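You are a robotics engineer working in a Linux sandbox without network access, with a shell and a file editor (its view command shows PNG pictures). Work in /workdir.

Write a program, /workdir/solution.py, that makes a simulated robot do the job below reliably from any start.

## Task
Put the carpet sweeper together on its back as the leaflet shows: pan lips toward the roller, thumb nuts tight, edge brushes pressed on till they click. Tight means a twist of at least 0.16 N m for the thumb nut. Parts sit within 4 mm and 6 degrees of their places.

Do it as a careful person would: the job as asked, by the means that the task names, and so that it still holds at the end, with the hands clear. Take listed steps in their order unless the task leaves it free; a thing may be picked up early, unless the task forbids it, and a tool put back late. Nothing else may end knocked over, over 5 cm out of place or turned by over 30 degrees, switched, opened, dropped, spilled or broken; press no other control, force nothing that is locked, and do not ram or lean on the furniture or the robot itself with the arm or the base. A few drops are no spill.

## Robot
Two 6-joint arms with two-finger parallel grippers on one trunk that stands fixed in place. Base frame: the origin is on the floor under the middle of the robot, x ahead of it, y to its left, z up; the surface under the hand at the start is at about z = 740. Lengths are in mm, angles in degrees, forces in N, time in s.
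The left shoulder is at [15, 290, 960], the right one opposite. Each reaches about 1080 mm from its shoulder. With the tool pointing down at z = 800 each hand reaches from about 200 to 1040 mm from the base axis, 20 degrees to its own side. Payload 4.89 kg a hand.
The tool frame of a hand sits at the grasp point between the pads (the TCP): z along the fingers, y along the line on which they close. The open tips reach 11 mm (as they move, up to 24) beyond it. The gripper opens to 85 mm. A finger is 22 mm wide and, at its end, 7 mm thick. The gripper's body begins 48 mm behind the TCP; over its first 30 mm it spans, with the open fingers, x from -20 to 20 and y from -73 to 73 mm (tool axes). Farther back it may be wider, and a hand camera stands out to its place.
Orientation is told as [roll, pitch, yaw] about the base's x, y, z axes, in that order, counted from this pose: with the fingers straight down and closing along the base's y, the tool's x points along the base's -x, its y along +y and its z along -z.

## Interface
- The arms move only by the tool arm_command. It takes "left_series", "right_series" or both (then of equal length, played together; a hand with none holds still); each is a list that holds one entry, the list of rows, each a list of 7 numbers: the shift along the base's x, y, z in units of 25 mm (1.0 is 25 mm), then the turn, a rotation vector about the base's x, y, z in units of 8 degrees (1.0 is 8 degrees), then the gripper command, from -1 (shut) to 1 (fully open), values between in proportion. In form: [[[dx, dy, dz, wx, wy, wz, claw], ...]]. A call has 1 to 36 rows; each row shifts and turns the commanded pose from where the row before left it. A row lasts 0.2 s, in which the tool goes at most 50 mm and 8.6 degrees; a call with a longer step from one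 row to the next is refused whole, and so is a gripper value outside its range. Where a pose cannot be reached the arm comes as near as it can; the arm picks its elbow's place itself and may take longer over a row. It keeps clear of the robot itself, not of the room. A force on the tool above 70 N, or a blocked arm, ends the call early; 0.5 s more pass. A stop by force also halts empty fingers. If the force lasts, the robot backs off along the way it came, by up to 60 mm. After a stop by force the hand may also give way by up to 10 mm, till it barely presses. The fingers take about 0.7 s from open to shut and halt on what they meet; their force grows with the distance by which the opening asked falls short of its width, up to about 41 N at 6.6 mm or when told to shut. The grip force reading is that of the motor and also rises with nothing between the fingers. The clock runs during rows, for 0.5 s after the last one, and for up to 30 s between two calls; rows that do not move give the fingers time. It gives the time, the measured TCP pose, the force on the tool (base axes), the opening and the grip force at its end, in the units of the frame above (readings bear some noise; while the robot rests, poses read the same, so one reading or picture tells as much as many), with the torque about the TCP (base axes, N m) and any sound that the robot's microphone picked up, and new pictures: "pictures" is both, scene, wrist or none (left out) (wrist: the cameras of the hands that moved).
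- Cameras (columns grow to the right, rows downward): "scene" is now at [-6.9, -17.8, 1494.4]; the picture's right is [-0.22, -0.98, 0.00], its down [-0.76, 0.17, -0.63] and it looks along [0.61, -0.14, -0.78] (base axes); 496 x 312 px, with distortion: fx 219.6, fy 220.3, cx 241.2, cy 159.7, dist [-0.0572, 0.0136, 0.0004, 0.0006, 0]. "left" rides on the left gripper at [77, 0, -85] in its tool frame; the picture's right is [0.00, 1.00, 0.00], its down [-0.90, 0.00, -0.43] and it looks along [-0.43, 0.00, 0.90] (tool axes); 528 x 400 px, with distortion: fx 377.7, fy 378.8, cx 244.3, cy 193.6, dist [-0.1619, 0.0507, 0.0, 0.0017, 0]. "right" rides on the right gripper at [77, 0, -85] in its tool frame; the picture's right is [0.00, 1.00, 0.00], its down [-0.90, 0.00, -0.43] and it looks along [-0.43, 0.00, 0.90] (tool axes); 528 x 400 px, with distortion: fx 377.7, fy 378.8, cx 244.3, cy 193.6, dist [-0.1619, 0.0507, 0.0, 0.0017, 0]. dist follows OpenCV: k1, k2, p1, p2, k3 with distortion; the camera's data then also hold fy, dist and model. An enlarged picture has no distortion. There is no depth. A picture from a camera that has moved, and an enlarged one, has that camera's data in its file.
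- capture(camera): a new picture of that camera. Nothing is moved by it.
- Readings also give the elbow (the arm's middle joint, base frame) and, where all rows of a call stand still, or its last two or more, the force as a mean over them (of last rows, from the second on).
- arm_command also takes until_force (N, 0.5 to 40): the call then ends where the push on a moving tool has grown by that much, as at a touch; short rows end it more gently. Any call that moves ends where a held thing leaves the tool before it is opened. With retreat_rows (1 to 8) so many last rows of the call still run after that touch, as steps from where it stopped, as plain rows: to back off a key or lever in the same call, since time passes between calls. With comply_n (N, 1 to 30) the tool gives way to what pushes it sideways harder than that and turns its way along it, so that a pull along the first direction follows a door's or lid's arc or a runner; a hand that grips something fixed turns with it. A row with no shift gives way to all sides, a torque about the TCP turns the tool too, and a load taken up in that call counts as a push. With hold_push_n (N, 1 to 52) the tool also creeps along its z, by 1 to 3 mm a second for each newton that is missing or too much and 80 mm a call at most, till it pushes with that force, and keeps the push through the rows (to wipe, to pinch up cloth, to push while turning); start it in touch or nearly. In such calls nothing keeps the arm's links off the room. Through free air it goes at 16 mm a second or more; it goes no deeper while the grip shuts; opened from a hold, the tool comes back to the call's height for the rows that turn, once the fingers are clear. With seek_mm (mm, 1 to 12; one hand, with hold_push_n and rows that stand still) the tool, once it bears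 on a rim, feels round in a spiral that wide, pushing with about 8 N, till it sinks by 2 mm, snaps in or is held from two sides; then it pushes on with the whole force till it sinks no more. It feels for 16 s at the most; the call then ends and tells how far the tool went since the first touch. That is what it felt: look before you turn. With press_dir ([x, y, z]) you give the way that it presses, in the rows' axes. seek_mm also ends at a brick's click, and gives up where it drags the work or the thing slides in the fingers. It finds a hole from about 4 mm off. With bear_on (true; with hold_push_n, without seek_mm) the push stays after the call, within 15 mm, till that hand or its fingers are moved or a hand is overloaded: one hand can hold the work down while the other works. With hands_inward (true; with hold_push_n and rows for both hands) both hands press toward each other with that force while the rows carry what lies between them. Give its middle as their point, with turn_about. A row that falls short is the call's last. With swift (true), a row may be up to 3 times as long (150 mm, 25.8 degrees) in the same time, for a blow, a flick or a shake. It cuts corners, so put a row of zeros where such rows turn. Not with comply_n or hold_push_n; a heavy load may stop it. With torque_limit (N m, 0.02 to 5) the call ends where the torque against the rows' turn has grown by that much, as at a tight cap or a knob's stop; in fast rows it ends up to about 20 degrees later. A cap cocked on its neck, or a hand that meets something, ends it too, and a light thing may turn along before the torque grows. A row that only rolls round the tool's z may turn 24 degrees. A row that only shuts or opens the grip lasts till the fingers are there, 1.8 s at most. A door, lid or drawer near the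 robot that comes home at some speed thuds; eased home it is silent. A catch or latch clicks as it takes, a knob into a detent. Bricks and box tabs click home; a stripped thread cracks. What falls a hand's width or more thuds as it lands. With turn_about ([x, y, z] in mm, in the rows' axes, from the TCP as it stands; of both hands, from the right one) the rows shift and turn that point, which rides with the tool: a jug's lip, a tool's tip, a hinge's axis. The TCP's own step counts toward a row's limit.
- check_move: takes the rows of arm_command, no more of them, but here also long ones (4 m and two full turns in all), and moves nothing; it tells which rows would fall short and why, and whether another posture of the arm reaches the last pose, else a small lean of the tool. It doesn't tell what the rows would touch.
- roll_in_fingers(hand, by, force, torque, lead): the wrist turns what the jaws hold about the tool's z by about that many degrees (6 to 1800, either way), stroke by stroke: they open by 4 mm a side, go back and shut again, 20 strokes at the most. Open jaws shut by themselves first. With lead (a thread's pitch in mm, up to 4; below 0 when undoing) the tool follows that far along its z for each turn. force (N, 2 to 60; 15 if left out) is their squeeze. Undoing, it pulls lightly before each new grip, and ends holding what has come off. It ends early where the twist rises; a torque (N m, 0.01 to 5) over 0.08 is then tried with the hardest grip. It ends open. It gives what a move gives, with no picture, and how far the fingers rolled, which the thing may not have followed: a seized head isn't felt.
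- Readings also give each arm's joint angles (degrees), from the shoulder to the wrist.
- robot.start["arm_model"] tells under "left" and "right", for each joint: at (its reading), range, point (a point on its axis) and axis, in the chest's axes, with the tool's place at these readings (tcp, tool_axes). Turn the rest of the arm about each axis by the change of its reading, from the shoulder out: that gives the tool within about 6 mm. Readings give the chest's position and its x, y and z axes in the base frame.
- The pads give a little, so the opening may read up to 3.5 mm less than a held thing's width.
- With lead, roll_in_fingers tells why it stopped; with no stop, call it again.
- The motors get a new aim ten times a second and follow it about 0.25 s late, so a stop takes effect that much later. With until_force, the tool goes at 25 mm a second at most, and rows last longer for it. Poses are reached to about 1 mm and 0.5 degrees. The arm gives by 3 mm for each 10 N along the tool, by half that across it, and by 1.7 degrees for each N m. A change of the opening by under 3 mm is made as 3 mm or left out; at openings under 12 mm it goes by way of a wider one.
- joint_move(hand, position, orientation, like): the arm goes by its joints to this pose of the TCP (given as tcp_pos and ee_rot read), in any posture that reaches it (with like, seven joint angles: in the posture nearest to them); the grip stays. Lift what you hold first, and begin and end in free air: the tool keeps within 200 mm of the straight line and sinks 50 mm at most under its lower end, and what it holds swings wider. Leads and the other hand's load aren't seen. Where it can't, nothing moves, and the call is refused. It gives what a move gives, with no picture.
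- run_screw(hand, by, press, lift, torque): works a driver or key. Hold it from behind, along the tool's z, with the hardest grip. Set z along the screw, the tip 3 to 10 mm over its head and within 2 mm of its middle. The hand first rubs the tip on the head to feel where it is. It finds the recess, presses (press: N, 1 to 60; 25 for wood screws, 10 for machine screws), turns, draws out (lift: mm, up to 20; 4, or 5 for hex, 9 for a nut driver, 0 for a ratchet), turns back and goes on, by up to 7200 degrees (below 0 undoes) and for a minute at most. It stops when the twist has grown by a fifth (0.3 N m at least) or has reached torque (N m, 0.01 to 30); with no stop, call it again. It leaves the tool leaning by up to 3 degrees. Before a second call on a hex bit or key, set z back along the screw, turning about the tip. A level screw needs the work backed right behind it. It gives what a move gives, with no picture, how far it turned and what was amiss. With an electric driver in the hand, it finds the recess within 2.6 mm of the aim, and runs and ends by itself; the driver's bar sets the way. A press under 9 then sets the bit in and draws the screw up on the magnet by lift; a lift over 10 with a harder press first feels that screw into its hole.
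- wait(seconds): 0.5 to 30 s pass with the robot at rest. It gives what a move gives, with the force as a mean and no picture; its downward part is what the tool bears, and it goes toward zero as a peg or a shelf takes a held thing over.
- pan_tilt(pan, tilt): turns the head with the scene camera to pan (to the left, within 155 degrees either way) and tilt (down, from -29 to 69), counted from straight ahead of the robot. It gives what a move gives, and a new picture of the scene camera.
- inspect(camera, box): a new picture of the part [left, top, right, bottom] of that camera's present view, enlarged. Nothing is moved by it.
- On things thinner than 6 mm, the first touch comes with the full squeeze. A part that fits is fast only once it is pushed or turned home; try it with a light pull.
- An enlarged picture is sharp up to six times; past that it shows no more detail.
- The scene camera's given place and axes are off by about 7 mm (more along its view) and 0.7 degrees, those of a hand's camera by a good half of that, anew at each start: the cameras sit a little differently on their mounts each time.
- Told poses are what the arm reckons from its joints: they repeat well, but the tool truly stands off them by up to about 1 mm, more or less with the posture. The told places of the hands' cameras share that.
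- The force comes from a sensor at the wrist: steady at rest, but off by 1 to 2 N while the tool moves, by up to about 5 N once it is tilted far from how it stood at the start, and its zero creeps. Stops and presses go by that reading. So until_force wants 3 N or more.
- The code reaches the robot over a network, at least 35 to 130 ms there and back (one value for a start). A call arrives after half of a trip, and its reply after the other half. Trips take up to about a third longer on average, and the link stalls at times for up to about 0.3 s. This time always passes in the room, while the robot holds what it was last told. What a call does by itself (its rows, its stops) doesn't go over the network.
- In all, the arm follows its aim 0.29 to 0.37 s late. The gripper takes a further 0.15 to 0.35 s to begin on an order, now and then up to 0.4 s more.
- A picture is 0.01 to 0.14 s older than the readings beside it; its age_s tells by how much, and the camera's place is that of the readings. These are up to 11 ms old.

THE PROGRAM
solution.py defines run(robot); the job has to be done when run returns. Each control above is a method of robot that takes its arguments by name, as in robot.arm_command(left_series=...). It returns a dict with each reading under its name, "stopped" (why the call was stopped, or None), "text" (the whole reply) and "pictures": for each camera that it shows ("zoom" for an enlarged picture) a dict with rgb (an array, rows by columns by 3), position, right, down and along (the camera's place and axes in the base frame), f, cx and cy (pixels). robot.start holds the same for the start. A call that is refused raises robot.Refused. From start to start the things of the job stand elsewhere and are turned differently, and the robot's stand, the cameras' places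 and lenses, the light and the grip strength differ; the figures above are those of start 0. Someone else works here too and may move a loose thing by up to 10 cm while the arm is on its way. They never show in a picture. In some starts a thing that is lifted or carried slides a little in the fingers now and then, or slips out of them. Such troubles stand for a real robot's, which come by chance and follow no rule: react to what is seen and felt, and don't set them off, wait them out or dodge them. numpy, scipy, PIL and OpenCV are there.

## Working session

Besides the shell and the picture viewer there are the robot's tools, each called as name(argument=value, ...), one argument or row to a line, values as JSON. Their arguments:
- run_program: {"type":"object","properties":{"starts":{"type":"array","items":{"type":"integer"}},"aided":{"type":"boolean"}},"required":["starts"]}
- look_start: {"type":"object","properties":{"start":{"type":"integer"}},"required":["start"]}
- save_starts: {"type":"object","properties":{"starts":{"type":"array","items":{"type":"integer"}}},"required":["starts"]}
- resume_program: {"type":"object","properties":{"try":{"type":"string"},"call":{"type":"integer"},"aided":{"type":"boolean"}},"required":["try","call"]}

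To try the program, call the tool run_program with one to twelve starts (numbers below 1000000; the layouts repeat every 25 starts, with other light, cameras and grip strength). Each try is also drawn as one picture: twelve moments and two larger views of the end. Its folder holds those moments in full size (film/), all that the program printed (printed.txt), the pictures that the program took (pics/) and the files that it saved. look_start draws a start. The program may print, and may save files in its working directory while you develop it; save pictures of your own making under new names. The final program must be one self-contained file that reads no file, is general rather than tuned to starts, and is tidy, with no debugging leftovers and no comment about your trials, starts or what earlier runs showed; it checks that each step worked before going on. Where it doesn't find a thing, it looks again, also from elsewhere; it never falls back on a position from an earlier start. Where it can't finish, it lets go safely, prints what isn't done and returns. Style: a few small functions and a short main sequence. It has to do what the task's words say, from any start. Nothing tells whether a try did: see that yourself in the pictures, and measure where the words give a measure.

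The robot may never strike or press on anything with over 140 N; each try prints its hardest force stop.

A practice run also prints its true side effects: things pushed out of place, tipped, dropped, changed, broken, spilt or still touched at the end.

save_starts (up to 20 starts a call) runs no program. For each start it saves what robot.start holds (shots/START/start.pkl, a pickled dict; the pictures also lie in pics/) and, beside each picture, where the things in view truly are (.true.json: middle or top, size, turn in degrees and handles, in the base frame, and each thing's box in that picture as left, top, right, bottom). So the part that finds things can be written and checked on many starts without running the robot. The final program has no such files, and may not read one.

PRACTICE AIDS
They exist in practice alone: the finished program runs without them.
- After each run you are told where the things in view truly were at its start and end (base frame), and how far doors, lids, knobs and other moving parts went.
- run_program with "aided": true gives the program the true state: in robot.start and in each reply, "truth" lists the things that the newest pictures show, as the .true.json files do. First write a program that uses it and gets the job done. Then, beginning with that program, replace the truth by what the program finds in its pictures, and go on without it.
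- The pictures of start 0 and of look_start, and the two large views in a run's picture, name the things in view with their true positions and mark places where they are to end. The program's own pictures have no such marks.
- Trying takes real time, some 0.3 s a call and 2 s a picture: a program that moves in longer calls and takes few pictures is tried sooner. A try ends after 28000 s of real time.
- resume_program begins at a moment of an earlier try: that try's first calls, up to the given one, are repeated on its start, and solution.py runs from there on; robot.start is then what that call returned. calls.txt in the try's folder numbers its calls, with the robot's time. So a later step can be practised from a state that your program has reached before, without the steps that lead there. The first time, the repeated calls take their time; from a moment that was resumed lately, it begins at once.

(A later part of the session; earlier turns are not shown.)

```bash
cd /workdir/dev/src; cat 60_bench* 70_plan* 80_handle*
```

```text
# ---------------------------------------------------------------- what lies where

SURVEY = [("left", pose(0, 290, 230)), ("left", pose(-200, 220, 230)), ("left", pose(-60, 20, 200)),
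          ("right", pose(-200, -20, 230)), ("right", pose(-200, -240, 230)), ("right", pose(0, -290, 230))]
FIXTURES = [block(np.linspace(-99, 99, 34), np.linspace(-129, 129, 44), np.linspace(BOARD, 0, 8)),
            block(np.r_[-58:-29:7, 30:59:7], np.r_[-161:-128:8, 129:162:8], (-20, -12)),
            apply(pose(179, pitch=30), block((0,), np.r_[-180:220:8], np.r_[-60:220:8]))]


class Bench:
    """The two hands, and what is known of the things before them."""

    def __init__(self, robot):
        frame = find_shell(robot)
        self.hands = {side: Hand(robot, side, frame) for side in SIDES}
        self.hand = None
        self.loose = {posture: [] for postures in POSTURES.values() for posture in postures}
        self.fitted = {kind: [] for kind in LEAFLET}
        self.obstacles = list(FIXTURES)
        self.surveys = 0

    def use(self, side):
        """Hands the work to one arm, and takes the other out of the way."""
        for hand in self.hands.values():
            if hand.side != side:
                hand.park()
        self.hand = self.hands[side]
        return self.hand

    def is_fitted(self, posture, placed):
        return any(apart(placed, seat) < 18 for kind in LEAFLET if posture in POSTURES[kind] for seat in self.fitted[kind])

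    def note(self, posture, placed):
        """Puts a loose part on the list, unless it is known already."""
        if not self.is_fitted(posture, placed) and all(apart(placed, other) > (21 if posture.round else 30) for other in self.loose[posture]):
            self.loose[posture].append(placed)

    def survey(self, postures):
        """Looks over the whole board for loose parts, from other places each time."""
        shift = (pose(), pose(50, 70, 10), pose(90, -70, 0), pose(-20, 130, -20), pose(-30, -130, -20))[self.surveys % 5]
        self.surveys += 1
        views = []
        for side, stand in SURVEY[::SIDES[self.hand.side]]:
            self.use(side).visit(shift @ stand)
            views.append(self.hand.look())
        for view, seat in product(views, self.fitted[postures[0]]):
            view.fill(view.clear, apply(seat, 1.15 * postures[0].mark), 0)
        for posture in postures:
            found = [(amiss + apart(placed, view.camera) / 300, placed) for view in views for amiss, placed in find_parts(posture, [view])]
            for _, placed in sorted(found, key=first):
                self.note(posture, placed)

    def clutter(self, but=None):
        """A tree of points on everything that a hand has to keep clear of."""
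        others = [posture.solid(placed) for posture, some in self.loose.items() for placed in some if but is None or apart(placed, but) > 18]
        return cKDTree(np.vstack(self.obstacles + others))


def look_closely(hand, kind, placed, swing=28):
    """Two enlarged views of a place, from either side of it."""
    length, heading = 2 * kind.size[0], 0 if kind.round else wrap(numbers(placed)[5], 180)
    views = []
    for turn in sorted(np.clip([heading - swing, heading + swing], -120, 120), key=lambda yaw: abs(yaw - numbers(hand.pose())[5])):
        hand.visit(pose(*placed[:2, 3], max(placed[2, 3], BOARD), yaw=turn) @ pose(min(0, 62 - length / 2), 0, max(85, 0.56 * length)))
        views.append(hand.zoom(apply(placed, kind.box(18))))
    return views


def examine(hand, kind, posture, rough):
    """Looks closely where a part was seen; gives its exact pose in terms of each of its postures, if it is there."""
    views = look_closely(hand, posture, rough)
    fits = [(misfit - 0.15 * (posture is kind), posture, placed)
            for posture in POSTURES[kind] for misfit, placed in recognise(posture, views, rough)]
    if not fits:
        return []
    _, posture, placed = min(fits, key=first)
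    if posture is FALLEN_WHEEL:
        return [at_rest(posture, placed) @ pose(pitch=-90) @ pose(yaw=-90), placed]
    if kind is WIPER:
        return [placed, min(placed @ pose(roll=90), placed @ pose(roll=-90), key=tilt)][::1 if posture is kind else -1]
    return [placed]


def at_rest(kind, placed):
    """The pose without the small tilt that is only noise; a round part's x axis is laid along its tilt."""
    if tilt(placed) < (8 if kind.round else 2.5):
        return pose(*placed[:3, 3], yaw=0 if kind.round else numbers(placed)[5])
    return pose(*placed[:3, 3], pitch=tilt(placed), yaw=bearing(placed[:3, 2])) if kind.round else placed


def in_seat(kind, placed, seat):
    """Whether a part lies in its seat; a nut or a brush may still stand high on its pin."""
    x, y, z, _, _, yaw = numbers(inv(seat) @ placed)
    if kind.round:
        return np.hypot(x, y) < 6 and -4 < z < kind.engaged + 1 and tilt(placed) < 15
    return norm([x, y, z]) < 3.7 and max(tilt(placed), abs(wrap(yaw, 360 if kind is PAN else 180))) < 5


def seen_at(hand, kind, seat):
    """The pose of the part in or by this seat, after a second look if it is not plainly in it; None if there is none."""
    for swing in (28, 50):
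        views = look_closely(hand, kind, seat, swing)
        fits = [fit for fit in refine(kind, views, [seat], kind.freedom) if plausible(kind, views, fit[1])]
        if kind.round or not fits:
            fits += recognise(kind, views, seat)
        _, placed = min(fits, key=first, default=(None, None))
        if placed is not None and in_seat(kind, placed, seat):
            break
    return placed


# ---------------------------------------------------------------- choosing a grip

@dataclass
class Plan:
    cost: float
    hand: Hand
    kind: Kind
    part: np.ndarray
    grasp: np.ndarray = None    # the hand's pose in the part's frame
    seat: np.ndarray = None     # None if the part has to be set down or handed over first


def cheapest(plans):
    return min(plans, key=lambda plan: plan.cost)


def awkwardness(hand, target):
    """A price for a pose of the hand; infinite where the arm's reach, its wrist or its camera rule it out."""
    if tilt(target) > 60 or hand.base()[2] + hand.forearm_end(target)[1] < RIM_OVER_FLOOR + 75:
        return np.inf
    _, _, height, roll, pitch, yaw = numbers(target)
    if abs(yaw) > 121 or not -25 < pitch < 49:
        return np.inf
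    slack = min(hand.slack(target), hand.slack(pose(z=TRAVEL_HEIGHT - height) @ target))
    return np.inf if slack < 10 else 0.5 * max(0, 60 - slack) + 0.05 * abs(yaw) + 0.5 * abs(roll) - 0.01 * slack


def crowding(clutter, target, opening):
    """A price for how near the open fingers and the camera come to other things."""
    gap, tip = opening / 2, -tip_reach(opening)
    finger = np.vstack([block((-11, 0, 11), (gap, gap + 7, gap + 13), tip + np.r_[3:40:9]), block((-16, 16), (gap, gap + 25), (tip + 45,))])
    body = np.vstack([finger, finger * [1, -1, 1], block((-100, -70, -35, 0, 35), (-35, 0, 35), (65, 95)),
                      block((-40, 40), (-40, 40), (130, 170))])
    room = clutter.query(apply(target, body), distance_upper_bound=20)[0]
    return 6 * max(0, 12 - room.min()) + 5 * np.maximum(0, 5 - room).sum()


def grasps(kind, part):
    """Grips that keep the finger tips off the ground: (price, spin about the part's z, lean, hand pose)."""
    spins = range(0, 360, 30) if kind.round and tilt(part) == 0 else (0, 180)
    leans = range(-132, 133, 12) if kind.round and tilt(part) else (0, 12, -12, 24, -24)
    tips = block(np.linspace(-11.5, 11.5, 7), np.outer((1, -1), kind.width / 2 + np.array([1, 13])).ravel(), (-tip_reach(kind.width),))
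    margin = min(1.5, part[2, 3] - ground(part[:3, 3]) - 1.8)
    for spin, lean, shift in product(spins, leans, kind.shifts):
        point = pose(*kind.grip_point, pitch=lean)
        grasp = pose(yaw=spin) @ (point @ pose(shift) if kind.round else pose(shift) @ point) @ pose(z=tip_reach(kind.width) - 4)
        corners = apply(part @ grasp, tips)
        lift = max(0, np.max(ground(corners) + margin - corners[:, 2]))
        if lift < 7:
            yield 22 * abs(shift) / kind.size[0] + 10 * lift, spin, lean, inv(part) @ pose(z=lift) @ part @ grasp


def upright(kind, grasp):
    """The hand's pose about the part's middle that stands it up as far as the wrist allows, and the tilt that is left."""
    up = inv(grasp)[:3, :3] @ pose(pitch=kind.stance)[2, :3]
    pitch = -np.degrees(np.arctan2(up[0], up[2]))
    reached = np.clip(pitch, -24, 46)
    return pose(pitch=reached) @ pose(*-inv(grasp)[:3, 3]), abs(pitch - reached)


def plan_for(hands, clutter, kind, part, seat):
    """The cheapest way for one of the hands to bring this part to this seat."""
    part = at_rest(kind, part)
    plans = [Plan(np.inf, max(hands, key=lambda hand: hand.slack(pose(*part[:3, 3]))), kind, part)]
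    for (price, spin, lean, grasp), hand in product(grasps(kind, part), hands):
        cost = price + awkwardness(hand, part @ grasp)
        if cost < np.inf:
            cost += crowding(clutter, part @ grasp, kind.width + 12)
            plans.append(Plan(cost + 120 + 0.1 * abs(lean) + 4 * upright(kind, grasp)[1], hand, kind, part, grasp))
            if kind.seats and abs(lean) <= kind.lean:
                for turned in [seat] if kind is PAN else [seat @ pose(yaw=turn - spin) for turn in (0, 180)]:
                    swing = abs(bearing((turned @ grasp)[:, 0]) - bearing((part @ grasp)[:, 0]))
                    direct = cost + 0.7 * abs(lean) + 0.02 * swing + awkwardness(hand, turned @ grasp)
                    plans.append(Plan(direct, hand, kind, part, grasp, turned))
    return cheapest(plans)


def handiest(bench, kind, seat):
    """Takes the loose part of this kind off the list that is easiest to fetch; any that lies on the shell comes first."""
    options, wanted = [], len(kind.seats) - len(bench.fitted[kind])
    for posture in POSTURES[kind]:
        for index, rough in enumerate(bench.loose[posture]):
            plan = plan_for(bench.hands.values(), bench.clutter(but=rough), posture, rough, seat)
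            options.append(((ground(rough[:3, 3]) < 0 and apart(rough, seat) > 18, index >= wanted, plan.cost), plan, index))
    _, plan, index = min(options, key=first)
    del bench.loose[plan.kind][index]
    return plan


def next_plan(bench, kind, seat):
    """Finds a part for the seat and plans its way there; None if it turns out to lie in the seat already."""
    for round_ in range(6):
        if round_:
            bench.survey(POSTURES[kind])
        while any(bench.loose[posture] for posture in POSTURES[kind]):
            rough = handiest(bench, kind, seat)
            poses = examine(bench.use(rough.hand.side), kind, rough.kind, rough.part)
            if not poses or bench.is_fitted(kind, poses[0]):
                continue
            if in_seat(kind, poses[0], seat):
                return None
            clutter = bench.clutter(but=poses[0])
            same, best = (cheapest(plan_for(hands, clutter, posture, part, seat) for posture, part in zip(POSTURES[kind], poses))
                          for hands in ([bench.hand], bench.hands.values()))
            if best.cost < np.inf:
                return same if same.cost < best.cost + 30 else best
    raise Failed(f"no {kind.name} was found that the hands can take")


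# ---------------------------------------------------------------- handling

SEARCH = np.vstack([ring(1.2 * step, 0, max(1, 6 * step)) for step in range(4)])
THREAD_PITCH, NUT_TORQUE = 0.8, 0.25


def check_hold(hand, kind):
    if abs(hand.width() - kind.width) > min(5, kind.width / 2):
        raise Mishap(f"the {kind.name} is not between the fingers")


def take(bench, plan):
    hand, kind, target = plan.hand, plan.kind, plan.part @ plan.grasp
    hand.opening = kind.width + 12
    before = target @ pose(z=36)
    hand.travel(pose(z=max(0, 50 - before[2, 3])) @ before)
    if not ((tilt(target) < 8 or hand.feel(before)) and hand.feel(target)):
        bench.obstacles.append(apply(hand.pose(), np.vstack(finger_bodies(hand.opening)[:2])))
        raise Mishap("something is in the fingers' way")
    hand.grip(0)
    check_hold(hand, kind)


def let_go(hand, clearance=10):
    """Opens the jaws a little and draws the hand back along its fingers."""
    if hand.opening == 0 and hand.width() > 1.5:
        hand.grip(hand.width() + clearance)
    hand.move(hand.pose() @ pose(z=40), step=12)


def come_free(hand):
    """After a mishap: puts down whatever the hand still holds, and draws it clear."""
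    with suppress(Mishap):
        if hand.opening == 0 and hand.grip(0) > 1.5:
            hand.feel(pose(z=TABLE - hand.pose()[2, 3]) @ hand.pose())
    with suppress(Mishap):
        if not hand.parked:
            let_go(hand)


def pose_in_hand(hand, kind, held):
    """Where the part is in the hand by a picture, since it may have slid along the pads."""
    if kind in (WIPER, ROLLER, BRUSH):
        return held
    view = hand.zoom(apply(hand.pose() @ held, kind.box(8)))
    spin = pose(yaw=-numbers(held)[5]) if kind.round else np.eye(4)
    guess = hand.pose() @ held @ spin
    for _, placed in refine(kind, [view], [guess], np.minimum(kind.freedom, (4, 1, 3, 0.5, 4, 0.5))):
        return held @ spin @ pose(*numbers(inv(guess) @ placed) * [1, 0, 1, 0, 1, 0]) @ inv(spin)
    return held


def insert(hand, kind, seat, held):
    """Lowers the part into its seat, and feels around for it where it catches; True once it is in."""
    height = kind.entry + 4
    for offset in SEARCH:
        target = pose(*offset) @ seat @ inv(held)
        hand.move(pose(z=height + 3) @ target, step=10)
        hand.feel(pose(z=-1.5) @ target)
        check_hold(hand, kind)
        height = (hand.pose() @ held)[2, 3] - seat[2, 3]
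        if height < kind.engaged:
            return True
    return False


def set_down(bench, kind, held):
    """Stands the part on a free spot of the board that both hands can reach."""
    hand, clutter, (grip, _) = bench.hand, bench.clutter(), upright(kind, inv(held))
    options = []
    for x, y, yaw in product(range(-195, 100, 25), range(-350, 351, 25), (0, 90, -90)):
        spot = pose(x, y, BOARD + kind.size[2], yaw=yaw)
        room = clutter.query(kind.solid(spot)[::5], distance_upper_bound=50)[0].min()
        if room > 6 and np.all(ground(apply(spot, kind.box(15))) == BOARD):
            cost = 3 * max(0, 32 - room) + 0.03 * apart(spot, hand.pose()) + awkwardness(hand, spot @ grip)
            cost += crowding(clutter, spot @ grip, kind.width + 20)
            options.append((cost + sum(min(awkwardness(other, spot), 60) for other in bench.hands.values()), spot))
    for _, spot in sorted(options, key=first)[:40:8]:
        hand.travel(pose(z=45) @ spot @ grip)
        hand.feel(pose(z=-6) @ spot @ grip, force=4)
        if (hand.pose() @ held)[2, 3] < spot[2, 3] + 8:
            break
    bench.note(kind, hand.pose() @ held)
    let_go(hand)


def hand_over(bench, held, seat):
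    """Passes a strip that was picked up by its edges to the other hand, which takes it by its faces."""
    giver, taker = sorted(bench.hands.values(), key=lambda hand: hand is not bench.hand)
    middle, roll = pose(-150, 0, 45), 45 * SIDES[giver.side]
    giver.travel(middle @ pose(roll=-roll) @ pose(*-held[:3, 3]))
    fingers = cKDTree(apply(giver.pose(), block(np.r_[-24:25:4], np.r_[-50:51:5], np.r_[-45:50:5])))
    plan = plan_for([taker], fingers, WIPER, middle @ pose(roll=roll), seat)
    take(bench, plan)
    let_go(giver, FLAT_WIPER.clearance)
    bench.use(taker.side)
    return plan


def bring(bench, plan, seat):
    """Picks the part up and puts it in its seat (True), or down where it can be gripped better (False)."""
    hand = bench.use(plan.hand.side)
    take(bench, plan)
    hand.move(pose(z=45) @ hand.pose(), step=12)
    check_hold(hand, plan.kind)
    if plan.kind in (ROLLER, WIPER, WHEEL, COVER):
        bench.obstacles.append(plan.kind.solid(plan.part))
    if plan.kind is FLAT_WIPER:
        plan = hand_over(bench, inv(plan.grasp), seat)
    hand, kind, held = plan.hand, plan.kind, inv(plan.grasp)
    if plan.seat is not None:
        hand.travel(pose(z=kind.entry + 22) @ plan.seat @ plan.grasp)
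        check_hold(hand, kind)
        held = pose_in_hand(hand, kind, held)
        if insert(hand, kind, plan.seat, held):
            let_go(hand, kind.clearance)
            return True
    set_down(bench, kind, held)
    return False


def touch(hand, x, y, top):
    """Sets the shut finger tips on what stands there; gives how far over that height they met it."""
    target = pose(x, y, top + tip_reach(0))
    hand.opening = 0
    hand.travel(pose(z=20) @ target)
    hand.feel(pose(z=-5) @ target)
    return hand.pose()[2, 3] - target[2, 3]


def screw_on(hand, nut, seat):
    """Runs the nut down its stud till it takes the full torque, and feels that it is down."""
    over = NUT.grip_point[2] + tip_reach(NUT.width) - 4
    lowest = seat[2, 3] + over + 1
    target = pose(*nut[:2, 3], max(nut[2, 3] + over, lowest))
    hand.opening = NUT.width + NUT.clearance
    hand.travel(pose(z=25) @ target)
    hand.feel(target)
    for _ in range(5):
        if hand.roll(1800, force=15, torque=NUT_TORQUE, lead=THREAD_PITCH):
            let_go(hand)
            if abs(touch(hand, *seat[:2, 3], seat[2, 3] + NUT.size[2])) < 3.5:
                return
            break
        hand.move(pose(*nut[:2, 3], max(hand.pose()[2, 3], lowest)))
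    raise Mishap("the nut is not tight on the cover")


def press_on(bench, seat):
    """One hand presses the brush down till it clicks; the other bears on the far cover, or the shell would tip."""
    holder, presser = sorted(bench.hands.values(), key=lambda hand: SIDES[hand.side] * seat[1, 3])
    touch(holder, 0, 116 * SIDES[holder.side], 3)
    holder.command([np.zeros(6)] * 6, hold_push_n=20, bear_on=True)
    touch(presser, *seat[:2, 3], seat[2, 3] + BRUSH.size[2])
    for force in (30, 44, 52):
        presser.command([np.zeros(6)] * 8, hold_push_n=force)
        if presser.clicked or holder.clicked:
            let_go(presser)
            let_go(holder)
            return
    raise Mishap("the brush did not click")


def secure(bench, kind, seat):
    """Sees that the part is in its seat, and fastens it if it needs that."""
    placed = seen_at(bench.hand, kind, seat)
    if placed is None or not in_seat(kind, placed, seat):
        raise Mishap(f"the {kind.name} is not in its seat")
    if kind is NUT:
        screw_on(bench.hand, placed, seat)
    elif kind is BRUSH:
        press_on(bench, seat)
    bench.fitted[kind].append(seat)
    bench.obstacles.append(kind.solid(seat))


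def fit_part(bench, kind, seat):
    for hand in bench.hands.values():
        hand.clicked = False
    for _ in range(12):
        try:
            plan = next_plan(bench, kind, seat)
            if plan is None or bring(bench, plan, seat):
                return secure(bench, kind, seat)
        except Mishap:
            if apart(bench.hand.pose(), seat) < 150 or kind is BRUSH:
                bench.note(kind, seat)
            for hand in bench.hands.values():
                come_free(hand)
            with suppress(Mishap):
                bench.survey(POSTURES[kind])
    raise Failed(f"a {kind.name} could not be fitted")


def run(robot):
    bench = Bench(robot)
    for side in ("right", "left"):
        calibrate(bench.use(side))
        balance_colours(bench.hand)
    bench.survey(LEAFLET)
    for kind in LEAFLET:
        for seat in kind.seats:
            fit_part(bench, kind, seat)
        if kind.seats:
            for posture in POSTURES[kind]:
                bench.loose[posture].clear()
    for hand in bench.hands.values():
        hand.park()
```

```bash
cd /workdir/dev; cat hook.py opt.py build.sh lg.sh vw.py sub.py
```

```text
# ---- dev hooks
import pickle as _pickle, time as _time, traceback as _tb, os as _os, re as _re
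np.set_printoptions(precision=1, suppress=True, linewidth=200)
_T0=_time.time(); _LAST={'t':0,'n':0,'bench':None}; _LOG=open('log.txt','w'); OPT=dict(screw=True,kinds=None)
def DUMP(name, obj): _pickle.dump(obj, open(name+'.pkl','wb'))
def _fmt(o):
    if isinstance(o,np.ndarray): return '['+' '.join(f'{v:.1f}'.rstrip('0').rstrip('.').replace('-0','0') if abs(v)<0.05 else f'{v:.1f}'.rstrip('0').rstrip('.') for v in (numbers(o) if o.shape==(4,4) else o.ravel()))+']'
    if isinstance(o,(Kind,)): return o.name
    if isinstance(o,Hand): return o.side
    if isinstance(o,Plan): return f'Plan({o.cost:.0f},{_fmt(o.hand)},{o.kind.name},part{_fmt(o.part)},grasp{_fmt(o.grasp)},seat{_fmt(o.seat)})'
    if isinstance(o,View): return f'v{o.n}'
    if isinstance(o,Bench): return ''
    if isinstance(o,(list,tuple)): return '('+','.join(_fmt(x) for x in o)+')'
    if isinstance(o,float): return f'{o:.2f}'
    return str(o)
def LOG(*a): print(f"{_LAST['t']:.0f}/{_LAST.get('c',0)}",*[_fmt(x) for x in a],file=_LOG,flush=True)
class Timeout(BaseException): pass
class Spy:
    def __init__(s,r): s.r=r; s.start=r.start; s.Refused=r.Refused
    def __getattr__(s,n):
        f=getattr(s.r,n)
        def g(**k):
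            if _LAST['t']>OPT.get('limit',9e9): raise Timeout()
            o=f(**k); _LAST['reply']=o; _LAST['c']=_LAST.get('c',0)+1
            if 't' in o:
                _LAST['t']=o['t']
                extra=[_re.sub(r'stopped in row \d+ \(\w+ hand\): ','',l.split('; the commanded pose')[0]).replace('the force on the tool changed by as much as was asked','touch') for l in o['text'].split('\n') if l and not l.startswith(('left_','right_','chest','head','t:','left joints','right joints','truth','stops so far','hardest press'))]
                if extra or OPT.get('all') or 'hold_push_n' in k:
                    side=k.get('hand') or ('left' if 'left_series' in k else 'right'); b=_LAST['bench']
                    LOG('      *',side[0],' | '.join(extra)[:400],inv(b.hands[side].frame)@pose(*o[side+'_tcp_pos'],*o[side+'_ee_rot']) if b else '','w',o[side+'_grip_width'],'F',np.array(o[side+'_wrist_force']))
            return o
        return g
_view0=Hand.view
def _view(self,picture):
    v=_view0(self,picture); _LAST['n']+=1; v.n=_LAST['n']; _os.makedirs('views',exist_ok=True)
    DUMP(f'views/{v.n}',dict(picture=picture,frame=self.frame,mount=self.mount,wood=self.wood,measured=self.measured(),width=self.width(),truth=_LAST['reply'].get('truth'),side=self.side)); _LAST['hand']=self; return v
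Hand.view=_view
_TN={'wheel':'sweeper wheel','fallen wheel':'sweeper wheel','wiper strip lying flat':'wiper strip'}
def TRUTH(kind,P):
    T=[t for t in (_LAST['reply'].get('truth') or []) if t['name']==_TN.get(kind.name,kind.name)]
    if T and P is not None:
        F=inv(_LAST['hand'].frame); t=min(T,key=lambda t:norm(apply(F,t['centre'])-P[:3,3])); d=P[:3,3]-apply(F,t['centre'])
        return f"err{_fmt(d)} tilt{t['tilt']}" if norm(d)<60 else ''
    return ''
def _wrap(name,after):
    f=globals()[name]
    def g(*a,**k):
        r=f(*a,**k); after(r,*a,**k); return r
    globals()[name]=g
_wrap('fit_shell',lambda r,*a: LOG('  fit_shell',r))
_wrap('refine',lambda r,k,v,g,f: LOG('      refine',k,v,len(g),*[f'{m:.2f}' for m,p in sorted(r,key=first)[:3]]) if g else None)
_wrap('examine',lambda r,h,k,p,rough: LOG('   examine',h,f"v{_LAST['n']}",p,rough[:3,3],'->',r,TRUTH(k,r[0] if r else rough)))
_wrap('seen_at',lambda r,h,k,s: LOG('  seen_at',f"v{_LAST['n']}",r,TRUTH(k,r if r is not None else s)))
_wrap('next_plan',lambda r,*a: LOG(' plan',r))
_wrap('take',lambda r,b,p: LOG('  took',p.kind,'w',p.hand.width()))
_wrap('pose_in_hand',lambda r,h,k,held: LOG('  in_hand',f"v{_LAST['n']}",numbers(r)-numbers(held),'' if k in (WIPER,ROLLER,BRUSH) else TRUTH(k,h.pose()@r)))
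_wrap('insert',lambda r,h,k,s,held: LOG('  insert',r,(h.pose()@held)[:3,3]-s[:3,3]))
for _n in ('set_down','screw_on','press_on','hand_over','touch'): _wrap(_n,lambda r,*a,_n=_n: LOG('  '+_n,r))
_wrap('fit_part',lambda r,b,k,s: LOG('DONE',k,s[:3,3]))
_M0=Mishap.__init__
def _M(self,*a):
    _M0(self,*a); h=_LAST['bench'].hand; LOG('  MISHAP',a[0][:60],h,h.pose(),'w',h.width()); _LAST['mishaps']=_LAST.get('mishaps',0)+1
Mishap.__init__=_M
_br=bring
def bring(bench,plan,seat):
    drops=OPT.get('drop',{}).get(plan.kind.name)
    if drops and plan.seat is not None:
        share=drops.pop(0)
        if share is not None:
            hand=bench.use(plan.hand.side); take(bench,plan); hand.move(pose(z=45)@hand.pose(),step=12)
            if plan.kind in (ROLLER, WIPER, WHEEL, COVER): bench.obstacles.append(plan.kind.solid(plan.part))
            a,b=numbers(hand.pose()),numbers(plan.seat@plan.grasp); a[2]=b[2]=TRAVEL_HEIGHT; share=share if share>=0 else _RNG.uniform(0,-share)
            hand.move(pose(*a),pose(*a+(b-a)*share)); hand.grip(hand.width()+15); hand.grip(0); LOG('  DROPPED on purpose',plan.kind,float(share)); raise Mishap('test drop')
    return _br(bench,plan,seat)
_fp=fit_part
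def fit_part(bench,kind,seat):
    try: _fp(bench,kind,seat)
    except Exception as e:
        LOG('FAILED',e if isinstance(e,Failed) else _tb.format_exc())
        if not OPT.get('go_on'): raise
        print('FAILED',kind.name)
_B0=Bench.__init__
def _B(self,robot): _B0(self,robot); _LAST['bench']=self
Bench.__init__=_B
_S0=Bench.survey
def _S(self,kinds):
    _S0(self,kinds)
    for k in kinds: LOG('  survey',f"v{_LAST['n']}",k,*[f'{_fmt(np.round(p[:3,3]))}t{tilt(p):.0f}' for p in self.loose[k]])
Bench.survey=_S
_np=next_plan
def next_plan(bench,kind,seat):
    if OPT.get('negatives') and kind not in _LAST.setdefault('neg',[]):
        _LAST['neg'].append(kind)
        for rough in bench.loose[kind][len(kind.seats):]:
            LOG('NEGATIVE?'); examine(bench.use('left' if rough[1,3]>0 else 'right'),kind,kind,rough)
    return _np(bench,kind,seat)
_run=run
def run(robot):
    global screw_on, _RNG
    _RNG=np.random.default_rng(int(abs(robot.start['left_tcp_pos'][0])*10))
    if not OPT['screw']:
        screw_on=lambda *a: True; NUT.seats=[pose(z=5)@s for s in NUT.seats]; NUT.entry-=5; NUT.engaged-=5
    for k in LEAFLET:
        if OPT['kinds'] and k.name.split()[-1] not in OPT['kinds']: k.seats=[]
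        k.seats=k.seats[:OPT.get('count',{}).get(k.name,9)]
    try: _run(Spy(robot))
    except Timeout: LOG('TIMEOUT'); print('TIMEOUT')
    except Exception as e: LOG(_tb.format_exc()); print('EXC',repr(e)[:200])
    b=_LAST['bench']; print('fitted',sum(map(len,b.fitted.values())) if b else 0,'mishaps',_LAST.get('mishaps',0),'real',round(_time.time()-_T0))
OPT.update(screw=False,go_on=True,negatives=True,limit=1500)
#!/bin/bash
# build.sh [extra files]: solution.py = src + extras ; dev/sol.py = src
cd /workdir; cat dev/src/*.py > dev/sol.py; cat dev/src/*.py "$@" > solution.py; python3 -m py_compile solution.py
#!/bin/bash
sed -e 's/  */ /g' runs/$1/log.txt
import sys,pickle,numpy as np,cv2
sys.path.insert(0,'/workdir/dev')
from sol import *
from PIL import Image
np.set_printoptions(precision=1,suppress=True,linewidth=200)
def raw(run,n): return pickle.load(open(f'/workdir/runs/{run}/views/{n}.pkl','rb'))
def vw(run,n):
    d=raw(run,n); v=View(d['picture'],d['frame'],d['mount'],d['wood']); v.hand=inv(d['frame'])@pose(*d['measured']); v.d=d; v.n=n
    for b in finger_bodies(d['width']): v.fill(v.clear,apply(v.hand,b),0)
    return v
def mont(ims,cols=3,scale=1,out='/workdir/dev/v.png'):
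    ims=[cv2.resize(np.ascontiguousarray(i),(int(528*scale),int(400*scale)),interpolation=cv2.INTER_AREA if scale<1 else cv2.INTER_CUBIC) for i in ims]
    while len(ims)%cols: ims.append(np.zeros_like(ims[0]))
    Image.fromarray(np.vstack([np.hstack(ims[i:i+cols]) for i in range(0,len(ims),cols)])).save(out)
def tag(v,text=None):
    im=v.rgb.copy(); cv2.putText(im,str(text or v.n),(5,22),0,0.7,(255,255,0),2); return im
def over(im,v,kind,P,col=(255,0,255)):
    if kind.bodies: pts=outline_of(kind)(v,inv(v.camera)@P)[0]
    else: pts=kind.mark
    for p in v.project(apply(P,pts)): cv2.circle(im,(int(round(p[0])),int(round(p[1]))),1,col,-1)
    return im
if __name__=='__main__':
    run=sys.argv[1]; ns=[int(a) for a in sys.argv[2:]]
    mont([tag(vw(run,n)) for n in ns],cols=min(3,len(ns)),scale=1 if len(ns)<=6 else 0.8)
def sub(f,a,b):
    import glob
    f=glob.glob(f'/workdir/dev/src/{f}*.py')[0] if f.isdigit() else f
    s=open(f).read(); assert a in s,(f,a); open(f,'w').write(s.replace(a,b,1))
```

```bash
cd /workdir; dev/lg.sh 016_start10 | grep -v "refine" | cut -c1-230 | sed -n 1,190p
```

```text
23/13 fit_shell ([-1.3 3.5 0.6 0 0 0.6],[-2.1 -0.2 -3.9 -0.5 -0.4 0.1],0.43)
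51/28 fit_shell ([-4.2 3.8 1.4 0 0 0.8],[-4 -3 -6.1 -0.3 0.4 -0.2],0.72)
73/43 survey v20 dust pan [-13 -300 -28]t9 [110 -340 -31]t6 [-121 -463 -34]t9
73/43 survey v20 brush roller [-103 -298 -18]t1
73/43 survey v20 wiper strip [-185 -303 -34]t1
73/43 survey v20 wheel [-12 260 -15]t4 [-12 360 -18]t3 [72 260 -15]t2 [72 360 -15]t1 [-125 -250 -17]t10
73/43 survey v20 axle cover [-180 311 -39]t1 [-99 311 -39]t1
73/43 survey v20 thumb nut [-238 195 -42]t27 [-203 155 -33]t26 [-17 205 -38]t8 [-219 85 -34]t40
73/43 survey v20 edge brush [-250 -285 -43]t80 [-129 -15 -32]t8 [-200 -72 -31]t2 [-126 -103 -32]t5
73/43 NEGATIVE?
81/47 examine right v22 dust pan [-120.5 -462.7 -33.9] -> () 
88/51 examine right v24 dust pan [-13.2 -300.2 -28.1] -> () err[-28.8 44.2 -3.5] tilt0
96/55 examine right v26 dust pan [109.9 -340.2 -31.2] -> ([104.6 -336.1 -25.7 2.1 0.1 -101.5]) err[2.3 0.6 -1.1] tilt0
96/55 plan Plan(7,right,dust pan,part[104.6 -336.1 -25.7 0 0 -101.5],grasp[0 0 23.9 0 0 180],seat[61.2 0 -20 0 0 90])
104/58 took dust pan w 56.00
111/61 in_hand v27 [-0.1 0 -4.5 0 0 0] err[-0.3 -0.9 -5.4] tilt0
114/63 * r touch [61.3 0.8 42.2 -0.1 0.1 -89.8] w 56.00 F [0 -0.4 -0.1]
116/64 * r touch [61.5 0.9 42.2 -0.1 0.1 -89.8] w 56.00 F [-0.1 -0.2 0.8]
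118/66 * r touch [62.3 -0.5 42.2 0 0.1 -90.3] w 56.00 F [0.1 -0.1 0.7]
119/67 * r touch [62.3 -0.5 42.2 0 0.1 -90.3] w 56.00 F [-0.2 -0.3 0.6]
121/69 * r touch [62 1.1 42.2 0 0.1 -89.8] w 56.00 F [-0.1 0.1 1.3]
122/70 * r touch [62 1.2 42.2 0 0.1 -89.8] w 56.00 F [0.2 -0.2 0.7]
124/72 * r touch [60.7 0.8 42.5 0.2 -0.4 -90.2] w 56.00 F [0.3 0 -0.4]
125/73 * r touch [61.1 1.2 42.1 0.3 -0.1 -90.2] w 56.00 F [-0.1 -0.1 0.9]
127/75 * r touch [59.1 -0.3 38.1 -0.2 0.2 -89.9] w 56.00 F [-0.4 0 0.2]
130/76 insert True [-1.8 -0.8 -1.5]
142/86 seen_at v31 [57.8 -0.4 -21.1 0.5 0.2 89.9] err[-0.3 -0.3 -0.5] tilt0
142/86 DONE dust pan [61.2 0 -20]
148/90 examine right v33 dust pan [-120.5 -462.7 -33.9] -> () 
168/103 survey v39 dust pan [19 -343 -25]t3
178/108 examine right v41 dust pan [19 -343.3 -25] -> ([14.4 -347.4 -25.4 3 0.3 90.2]) err[-1.2 -3.1 -0.8] tilt0
178/108 plan Plan(8,right,dust pan,part[14.4 -347.4 -25.4 3 0.3 90.2],grasp[0 0 23.9 0 0 180],seat[-61.2 0 -20 0 0 -90])
186/111 took dust pan w 56.40
194/114 in_hand v42 [-0.8 0 -4 0 -0.1 0] err[0.8 2.5 -5.4] tilt3
197/116 * r touch [-61.8 2.1 40 0.1 -0.1 89.8] w 56.40 F [0.5 0.6 0]
198/117 * r touch [-62 1.7 40.1 0.1 -0.1 89.8] w 56.40 F [0.2 1.3 0]
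200/119 * r touch [-59.6 -0.1 41.2 0.1 -0.1 90.3] w 56.40 F [0 -0.3 -0.4]
201/120 * r touch [-59.3 0.3 40 0.1 -0.1 90.3] w 56.40 F [0.2 0.3 -0.2]
202/121 * r touch [-59.5 0.4 39.6 0 -0.2 90.4] w 56.40 F [0.1 1.4 0.3]
204/123 * r touch [-61.3 2.2 36.4 0 -0.2 89.9] w 56.40 F [0.3 1.3 0]
205/124 * r touch [-60.8 2 36.1 0 -0.1 89.9] w 56.40 F [0.7 0.5 0]
207/126 * r touch [-61.9 1 37.3 0.1 -0.2 89.8] w 56.40 F [0.2 -0.2 -0.2]
209/127 * r touch [-61.6 1.5 33.8 -0.3 0.2 89.7] w 56.00 F [0.2 0.3 -0.5]
210/128 * r touch [-61.6 1.3 32 -0.1 -0.2 89.6] w 56.00 F [0 0.3 0.1]
211/129 * r touch [-61.5 1.5 31.8 -0.1 -0.2 90.1] w 56.00 F [0.5 -0.3 -0.4]
213/131 * r touch [-62.5 0.6 30.7 -0.1 -0.1 90.1] w 56.00 F [-0.2 0.1 -0.1]
214/132 * r touch [-62.5 0.7 29.6 -0.1 -0.2 90.1] w 56.00 F [0.2 -0.1 -0.4]
215/133 * r touch [-62.7 0.5 28.6 -0.1 -0.2 90.1] w 56.00 F [0.3 -0.1 -0.4]
216/134 * r touch [-62.5 0.2 27.6 -0.1 -0.1 89.9] w 56.00 F [0.4 -0.2 -0.4]
217/135 * r touch [-62.2 0.1 27 0 0.3 89.8] w 56.00 F [0.1 0.1 -0.4]
219/137 * r touch [-62.2 -0.1 27.2 0.1 -0.6 89.8] w 56.00 F [0.2 -0.3 -0.1]
220/138 * r touch [-61.8 0.3 26.3 0 -0.3 89.7] w 56.00 F [0.3 -0.6 -0.5]
222/139 * r touch [-62 0.1 25.2 0.1 -0.2 90.2] w 56.00 F [0.3 0.5 0.8]
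223/140 * r touch [-62 0.3 24.7 0.1 -0.1 90.1] w 56.00 F [0 -0.1 0.4]
225/142 * r touch [-61.2 -0.5 24.6 0.1 -0.1 90.1] w 56.00 F [0.2 -0.2 0.7]
226/143 * r touch [-61 -0.4 24.6 0 -0.2 90.1] w 56.00 F [0.3 -0.2 1.4]
228/145 * r touch [-58.2 0.6 24.5 0 -0.3 90.1] w 56.00 F [0 0.3 0.6]
229/146 * r touch [-58.2 0.6 24.5 -0.1 -0.3 90] w 56.00 F [0.3 -0.1 0.2]
231/148 * r touch [-59.5 2.4 24.5 -0.1 -0.4 90] w 56.00 F [0.3 0.2 0.9]
232/149 * r touch [-59.7 1.9 24.4 -0.1 -0.5 89.9] w 56.00 F [0.2 0.2 0]
234/151 * r touch [-59.1 3.4 25.2 -0.1 0.2 89.9] w 56.00 F [0.5 -0.1 0.6]
236/152 * r touch [-59.6 2.7 24.9 0.2 0 89.9] w 56.00 F [0.4 0.1 0.2]
238/154 * r touch [-62 3.6 23.4 0.2 -0.1 90.1] w 56.00 F [-0.6 -0.2 0.7]
239/155 * r touch [-62 3.6 23.2 0.2 -0.1 90.2] w 56.00 F [-0.9 -0.5 1.2]
241/157 * r touch [-61.3 2.7 24.3 -0.3 -0.1 89.7] w 56.00 F [0.2 -0.2 1.4]
242/158 * r touch [-62 2.4 24.1 -0.5 -0.3 89.6] w 56.00 F [0 0 0.4]
244/160 * r touch [-62.9 1.7 23.1 0.2 0.2 90.1] w 56.00 F [0.2 0.3 0.8]
245/161 * r touch [-62.9 1.7 23 0.2 0.3 90.1] w 56.00 F [0.4 -0.2 0.6]
247/163 * r touch [-64.3 0.6 24.2 0 -0.7 90.1] w 56.00 F [0.4 0.4 0.2]
248/164 * r touch [-63.9 0.3 23.4 0.2 -0.3 89.9] w 56.00 F [0.1 0 -0.2]
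250/166 * r touch [-63.1 -0.4 23.7 -0.2 -0.1 89.9] w 56.00 F [0.7 0.3 0.3]
251/167 * r touch [-63.2 -0.3 23.5 -0.2 0 89.9] w 56.00 F [0.6 0.4 1.3]
254/169 * r touch [-62.7 -1.1 23.5 0.2 0 89.9] w 56.00 F [-0.3 0.3 1.5]
255/170 * r touch [-62.7 -1.2 23.5 0.2 0 89.9] w 56.00 F [0.4 0.2 0.7]
257/172 * r touch [-61.3 -1.7 24 0.1 -0.4 90.4] w 56.00 F [0.1 0.2 1]
258/173 * r touch [-61.2 -1.8 24 0.2 -0.4 90.5] w 56.00 F [-0.1 0.3 0.8]
260/175 * r touch [-58.9 -0.7 24.8 -0.4 -0.5 89.4] w 56.00 F [0.1 0.5 1.1]
261/176 * r touch [-59.4 -1.1 24.7 -0.7 -0.4 89.8] w 56.00 F [0.1 0.4 1.5]
263/178 * r touch [-58.8 -0.6 25.7 0.4 0.2 89.7] w 56.00 F [0.8 0.2 1.2]
264/179 * r touch [-58.8 -0.2 25.4 0.1 0.1 90.2] w 56.00 F [0.2 -0.4 -0.1]
266/181 * r touch [-57.1 1.2 25.2 0 -0.1 90.2] w 56.00 F [0.3 -0.1 1.9]
267/182 * r touch [-58 0.7 24.7 -0.1 -0.3 90.2] w 56.00 F [0.2 -0.2 1.9]
268/183 * r touch [-58.2 0.5 24.7 -0.1 -0.3 89.9] w 56.00 F [0.2 0.1 1.5]
270/185 * r touch [-57.3 2 25 -0.1 0.1 89.9] w 56.00 F [0.5 0.3 1.1]
272/186 * r touch [-57.3 2.2 24.6 0 -0.2 89.9] w 56.00 F [0.1 -0.2 0.5]
274/188 * r touch [-58.8 2.1 24.6 0.3 -0.2 90.1] w 56.00 F [0.3 -0.1 0]
275/189 * r touch [-58.5 2.5 24.4 0.2 -0.3 90] w 56.00 F [0.8 0.1 0.9]
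277/191 * r touch [-59.1 4 24.4 -0.2 0.2 90] w 56.00 F [0.4 -0.3 1.6]
278/192 * r touch [-59.5 3.9 24 -0.2 0.1 90] w 56.00 F [0.5 0 1]
280/194 * r touch [-60.5 4 23.7 0.2 -0.3 90] w 56.00 F [0.8 -0.4 1.3]
281/195 * r touch [-60.8 3.9 23.5 0.2 -0.4 90] w 56.00 F [0.5 0 1.7]
283/197 * r touch [-62.1 4 22.9 -0.1 0.3 90] w 56.00 F [0.2 0 0.3]
284/198 * r touch [-62.2 4.1 22.5 -0.1 0.3 90.1] w 56.00 F [0.1 -0.2 0]
286/200 * r touch [-62.8 3.8 23.1 0.2 -0.3 89.9] w 56.00 F [0.6 0.1 0.4]
287/201 * r touch [-62.8 3.8 23 0.2 -0.3 89.9] w 56.00 F [0.5 0.1 0.9]
290/203 * r touch [-64 3.3 23.5 -0.3 -0.2 89.9] w 56.00 F [0.6 0.1 -0.3]
291/204 * r touch [-63.7 3.3 22.8 -0.2 0.1 89.8] w 56.00 F [0.7 0.1 -0.1]
293/206 * r touch [-64.4 1.6 23.1 0.1 -0.3 90] w 56.00 F [0.7 0.1 0]
294/207 * r touch [-64.4 2 22.1 0.1 0.2 89.9] w 56.00 F [0.8 0 -0.3]
295/208 * r touch [-64.4 1.8 21.8 0 -0.3 89.9] w 56.00 F [0.8 0.3 -0.4]
297/210 * r touch [-64.6 1.2 21.3 0 -0.3 90] w 56.00 F [1.2 0.5 0.8]
298/211 * r touch [-64.8 1 20.3 -0.1 0.1 90.1] w 56.00 F [1 0 -0.2]
299/212 * r touch [-64.8 1.1 19.8 0 0.2 90.1] w 56.00 F [0.8 0.4 0.3]
299/212 insert True [-3.6 0.3 11.9]
314/222 seen_at v46 [-67.7 -6.2 1.7 -6.8 -15.6 -90] err[-2.9 -1.7 2.3] tilt15
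314/222 MISHAP the dust pan is not in its seat right [-75.2 10.3 68.8 0.2 -0.1 -39.8] w 85.20
336/236 survey v52 dust pan [-61 0 -20]t0 [-118 -447 -26]t41
347/241 examine right v54 dust pan [-61.2 0 -20] -> ([-65 -5.4 -1.8 2.1 -15.6 -89.9]) err[-0.1 -0.8 -1.2] tilt15
347/241 plan Plan(47,right,dust pan,part[-65 -5.4 -1.8 2.1 -15.6 -89.9],grasp[3.3 0 23.6 0 12 0],seat[-61.2 0 -20 0 0 -90])
354/244 took dust pan w 56.40
357/247 in_hand v55 [-1.1 0 -4.4 0 -0.6 0] err[0.9 1.5 -4.7] tilt2
362/249 * r touch [-61.3 -4.9 8.3 0 12.4 -90.1] w 56.40 F [-0.1 -0.5 0.6]
362/249 insert True [-0.1 0.6 0.7]
374/259 seen_at v59 [-63.1 1.1 -23.7 -2.5 -2.4 -90.7] err[1 2.6 -3.1] tilt0
374/259 MISHAP the dust pan is not in its seat right [-53 14.4 68.3 0.1 0.1 -120.1] w 84.80
397/273 survey v65 dust pan [-118 -447 -26]t41 [-61 0 -20]t0
407/278 examine right v67 dust pan [-61.2 0 -20] -> ([-65.4 -3.9 -19.5 -1.4 -0.2 -89.8]) err[-1.3 -2.4 1.1] tilt0
407/278 plan Plan(284,right,dust pan,part[-65.4 -3.9 -19.5 0 0 -89.8],grasp[3.3 0 23.6 0 12 0],seat[-61.2 0 -20 0 0 -90])
415/282 took dust pan w 56.00
418/285 in_hand v68 [0.7 0 -7.3 0 -0.6 0] err[0 -2.4 -5.4] tilt0
420/287 * r touch [-60.9 -4.4 43.3 0 13 -90.3] w 56.00 F [0.3 -0.2 0.6]
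422/288 * r touch [-60.4 -5 42.3 -0.1 12.6 -89.9] w 56.00 F [0.5 -0.3 0.2]
423/289 * r touch [-60.8 -4.8 41.6 -0.1 12.6 -89.9] w 56.00 F [-0.3 -1.9 0.8]
425/291 * r touch [-60.5 -3.6 43 -0.1 12.7 -90.4] w 56.00 F [0.2 -0.1 0.8]
426/292 * r touch [-60.4 -3.8 42.5 -0.1 12.7 -90.4] w 56.00 F [0.1 -0.3 0.6]
428/294 * r touch [-59.9 -4.1 41.9 0.4 12.6 -89.7] w 56.00 F [0.2 -0.4 0.3]
429/295 * r touch [-59.9 -4.2 41.6 0.4 12.5 -89.7] w 56.00 F [-0.2 -1.1 0.6]
431/297 * r touch [-61.5 -2.9 41.9 -0.2 12.8 -89.8] w 56.00 F [0 0 0.5]
432/298 * r touch [-62.3 -2.5 41.1 -0.1 13.1 -89.9] w 56.00 F [0.1 0.2 1.6]
433/299 * r touch [-62.1 -2.4 41.3 -0.3 12.7 -90] w 56.00 F [0 0 0.9]
435/301 * r touch [-62.5 -5.1 39.5 0.2 12.5 -90.4] w 56.00 F [0 -0.4 0.1]
437/302 * r touch [-62 -5.8 37.6 0 12.8 -90.2] w 56.00 F [0.1 -0.6 0.6]
438/303 * r touch [-62 -5.6 37.1 0.1 12.7 -90.2] w 56.00 F [0.2 -0.5 0.2]
440/305 * r touch [-62 -5 37.7 0 12.4 -89.9] w 56.00 F [-0.1 -1.8 0.8]
442/306 * r touch [-62.8 -5.3 12.5 -0.1 12.1 -90.3] w 56.00 F [-0.4 0 0.4]
443/307 * r touch [-62.2 -6.2 12.4 0 12.5 -90.4] w 56.00 F [0.1 -0.2 0.1]
444/308 * r touch [-62.9 -5.5 11.2 -0.1 12.2 -90] w 56.00 F [0.3 -0.7 0.4]
444/308 insert True [-1.7 -1.3 0.3]
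456/318 seen_at v72 [-63.8 -1.6 -21 -4.6 -0.3 -89.9] err[-0.4 -3.2 -0.4] tilt0
456/318 DONE dust pan [-61.2 0 -20]
463/322 examine right v74 brush roller [-102.9 -298.1 -17.6] -> ([-105.6 -292.6 -14.4 0 1.2 89.7]) err[3 2.2 -0.8] tilt11
463/322 plan Plan(7,right,brush roller,part[-105.6 -292.6 -14.4 0 0 89.7],grasp[-30 0 17.1 0 0 0],seat[0 0 -10 0 0 90])
470/325 took brush roller w 49.60
474/327 in_hand v74 [0 0 0 0 0 0] 
477/329 * r touch [0.3 -29.4 22.5 -0.3 0.3 90.3] w 49.60 F [0.1 0.7 -0.5]
479/330 * r touch [0.1 -29.2 22.2 -0.3 0.3 90.3] w 49.60 F [0 1.9 0.1]
481/332 * r touch [1 -30.5 23.4 0.1 -0.3 89.8] w 49.60 F [0.2 1 -0.4]
482/333 * r touch [0.9 -29.6 22.6 0.1 -0.3 89.8] w 49.60 F [0.1 1.8 0.4]
483/334 * r touch [1 -29.6 22.6 0.1 -0.3 89.8] w 49.60 F [0.3 1.4 0.2]
485/336 * r touch [0.9 -29.3 22.1 0.2 0.2 89.8] w 49.60 F [0 1.7 -0.2]
486/337 * r touch [1.4 -29 21.9 0 0.3 90] w 49.60 F [-0.5 1.8 0.3]
488/339 * r touch [-1 -29.5 22.4 -0.1 -0.2 90] w 49.60 F [0 1.4 -0.1]
489/340 * r touch [-1.3 -28.8 21.9 -0.2 -0.2 90] w 49.60 F [0 3 0.7]
491/342 * r touch [-0.8 -31.6 22.8 0 0.4 90] w 49.60 F [0.2 0.5 0.5]
492/343 * r touch [-0.9 -31.1 22.5 -0.1 0.3 90] w 49.60 F [0 0.6 0.7]
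494/345 * r touch [-0.4 -31.1 22.8 0.3 -0.2 90] w 49.60 F [0 0.9 0.7]
496/346 * r touch [-0.4 -31.1 22.7 0.3 -0.1 90] w 49.60 F [-0.3 0.6 1.7]
498/348 * r touch [0.6 -31.4 22.5 -0.2 0.1 90] w 49.60 F [-0.1 0.6 0.6]
499/349 * r touch [0.6 -31.3 22.5 -0.2 0.1 90] w 49.60 F [-0.1 0.7 0.3]
501/351 * r touch [2.2 -29.4 21.8 0.2 -0.5 90] w 49.60 F [-0.1 1.5 -0.2]
502/352 * r touch [1.9 -28.7 21 0.1 -0.5 90] w 49.60 F [0.2 2.9 1.2]
503/353 * r touch [1.8 -28.7 21.1 0.1 -0.4 90] w 49.60 F [0 0.3 -0.1]
505/355 * r touch [2.8 -28.7 21.4 -0.1 0.1 90.1] w 49.60 F [0.2 1.4 1.3]
506/356 * r touch [2.6 -28.4 21.1 -0.2 -0.1 90.2] w 49.60 F [-0.1 1.9 0.5]
508/358 * r touch [1.5 -28.7 21.3 -0.1 0.3 89.8] w 49.60 F [-0.1 0.5 0.3]
510/359 * r touch [1.3 -28.1 20.8 -0.1 0.2 89.8] w 49.60 F [0.4 0.4 0.5]
512/361 * r touch [-0.2 -27.7 20.4 0.3 -0.1 90] w 49.60 F [-0.2 0.9 -0.1]
513/362 * r touch [-0.2 -27.6 20.4 0.3 0 90] w 49.60 F [0.3 1.4 0]
515/364 * r touch [-1.6 -28 20 -0.1 0.1 89.9] w 49.60 F [0 0.8 0.2]
516/365 * r touch [-1.5 -27.8 19.8 -0.2 0.1 90] w 49.60 F [-0.4 1.8 0.3]
518/367 * r touch [-1.8 -29.3 21.4 -0.2 0.1 89.9] w 49.60 F [-0.2 2.5 0.8]
519/368 * r touch [-2.1 -28.7 19.8 0.1 0.2 89.8] w 49.60 F [-0.7 2.2 0.3]
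520/369 * r touch [-2.1 -29.2 20.3 -0.1 0.1 90] w 49.60 F [-0.9 2.6 0.5]
522/371 * r touch [-2.7 -30.4 21.8 0.3 -0.5 90] w 49.60 F [0.2 1.9 0]
524/372 * r touch [-2.8 -30.2 21.7 0.3 -0.5 90] w 49.60 F [0.3 2 0.4]
526/374 * r touch [-2.1 -31.7 21.9 -0.1 0.2 90] w 49.60 F [-0.3 0.6 0.4]
526/375 * r touch [-2.1 -31.7 21.8 -0.1 0.2 89.9] w 49.60 F [-0.4 1 0.9]
529/377 * r touch [-0.9 -31.9 22.2 -0.1 0.2 90] w 49.60 F [0.2 0.5 0]
530/378 * r touch [-1 -31.9 22.2 -0.1 0.2 90] w 49.60 F [0.2 0.6 1]
532/380 * r touch [0.5 -32.3 22.7 0.2 -0.3 90] w 49.60 F [0 0.2 1.1]
533/381 * r touch [0.5 -32.2 22.5 0.2 -0.1 90] w 49.60 F [0.1 0.2 0.7]
535/383 * r touch [1.2 -32.2 22.3 -0.2 0 90] w 49.60 F [-0.4 0.4 0.6]
536/384 * r touch [1.2 -32.2 22.3 -0.3 0 90] w 49.60 F [-0.2 0.1 0.2]
538/386 * r touch [1.9 -31 22.3 0.2 -0.1 90] w 49.60 F [0 0.3 0.5]
539/387 * r touch [1.8 -31 22.3 0.2 -0.1 90] w 49.60 F [-0.1 0.8 0.9]
541/389 * r touch [4 -30.1 22.1 -0.2 -0.1 90] w 49.60 F [0.2 0.8 0.6]
542/390 * r touch [4.1 -29.7 21.7 -0.1 -0.1 90.1] w 49.60 F [0.2 1.7 1.8]
544/392 * r touch [3.3 -29 21.3 0.1 -0.1 90.2] w 49.60 F [-0.3 0.6 0.3]
546/393 * r touch [3.1 -29 21.3 0.1 0.2 90.2] w 49.60 F [-0.5 0.2 1.1]
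548/395 * r touch [3.2 -27.5 20.4 -0.1 -0.1 89.8] w 49.60 F [0.1 -0.1 0.9]
```

```bash
cd /workdir; python3 dev/vw.py 016_start10 1 2 3 4 5 6; for s in 1 27 36 5 6 9 10 14; do grep fit_shell runs/016_start$s/log.txt | tr -s ' ' | cut -d' ' -f3- | tr '\n' ' '; echo; done
```

```text
([0.2 8.3 0.2 0 0 -0.7],[-0.3 2 -2.3 -0.1 -0.1 0.1],0.73) ([-0.3 7.4 1.4 0 0 -0.7],[5.3 0.8 -3.5 -0.1 0.3 0.3],0.80) 
([-15.7 1.1 -0.5 0 0 -0.9],[-4.4 2 -3.9 -0.7 0 0.1],0.65) ([-15.6 0.7 -0.5 0 0 -0.7],[-0.7 -1.5 1.2 -0.3 -0.3 0.2],0.72) 
([7.4 2.7 -1.5 0 0 -0.4],[0.6 -6.7 -1.2 0.2 0.2 0.6],0.65) ([7.3 3.2 -0.7 0 0 0.1],[-0.6 -1.3 3.3 -0.2 -0.2 -0.1],0.71) 
([11.5 -0.4 -1.1 0 0 1.5],[1.3 4.7 6 -0.1 -0.3 -0.1],0.59) ([10.9 -0.6 -0.6 0 0 1.9],[1.4 -4.2 0.3 0 0.4 0],0.79) 
([-4 1.9 0.7 0 0 0.1],[2.1 -1.3 -1.4 -0.3 -0.3 0.1],0.76) ([-2.8 3.1 0.2 0 0 0.2],[-3 0.5 -6.3 -0.1 0 -0.1],0.56) 
([-4.5 -19.3 -0.5 0 0 0.2],[2.8 1.7 -1.7 -0.4 0.2 -0.2],0.70) ([-3.8 -19.6 -0.4 0 0 -0.1],[-3.6 -4.3 -5.8 -0.7 0.4 0.6],0.51) 
([-1.3 3.5 0.6 0 0 0.6],[-2.1 -0.2 -3.9 -0.5 -0.4 0.1],0.43) ([-4.2 3.8 1.4 0 0 0.8],[-4 -3 -6.1 -0.3 0.4 -0.2],0.72) 
([2.9 -6.9 0.6 0 0 -0.6],[4.1 3.8 0.2 -0.2 -0.2 0.3],0.77) ([3.6 -7.3 -1 0 0 -0.5],[-3.3 -3.8 0.2 0.1 0 0.2],0.76) 
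```

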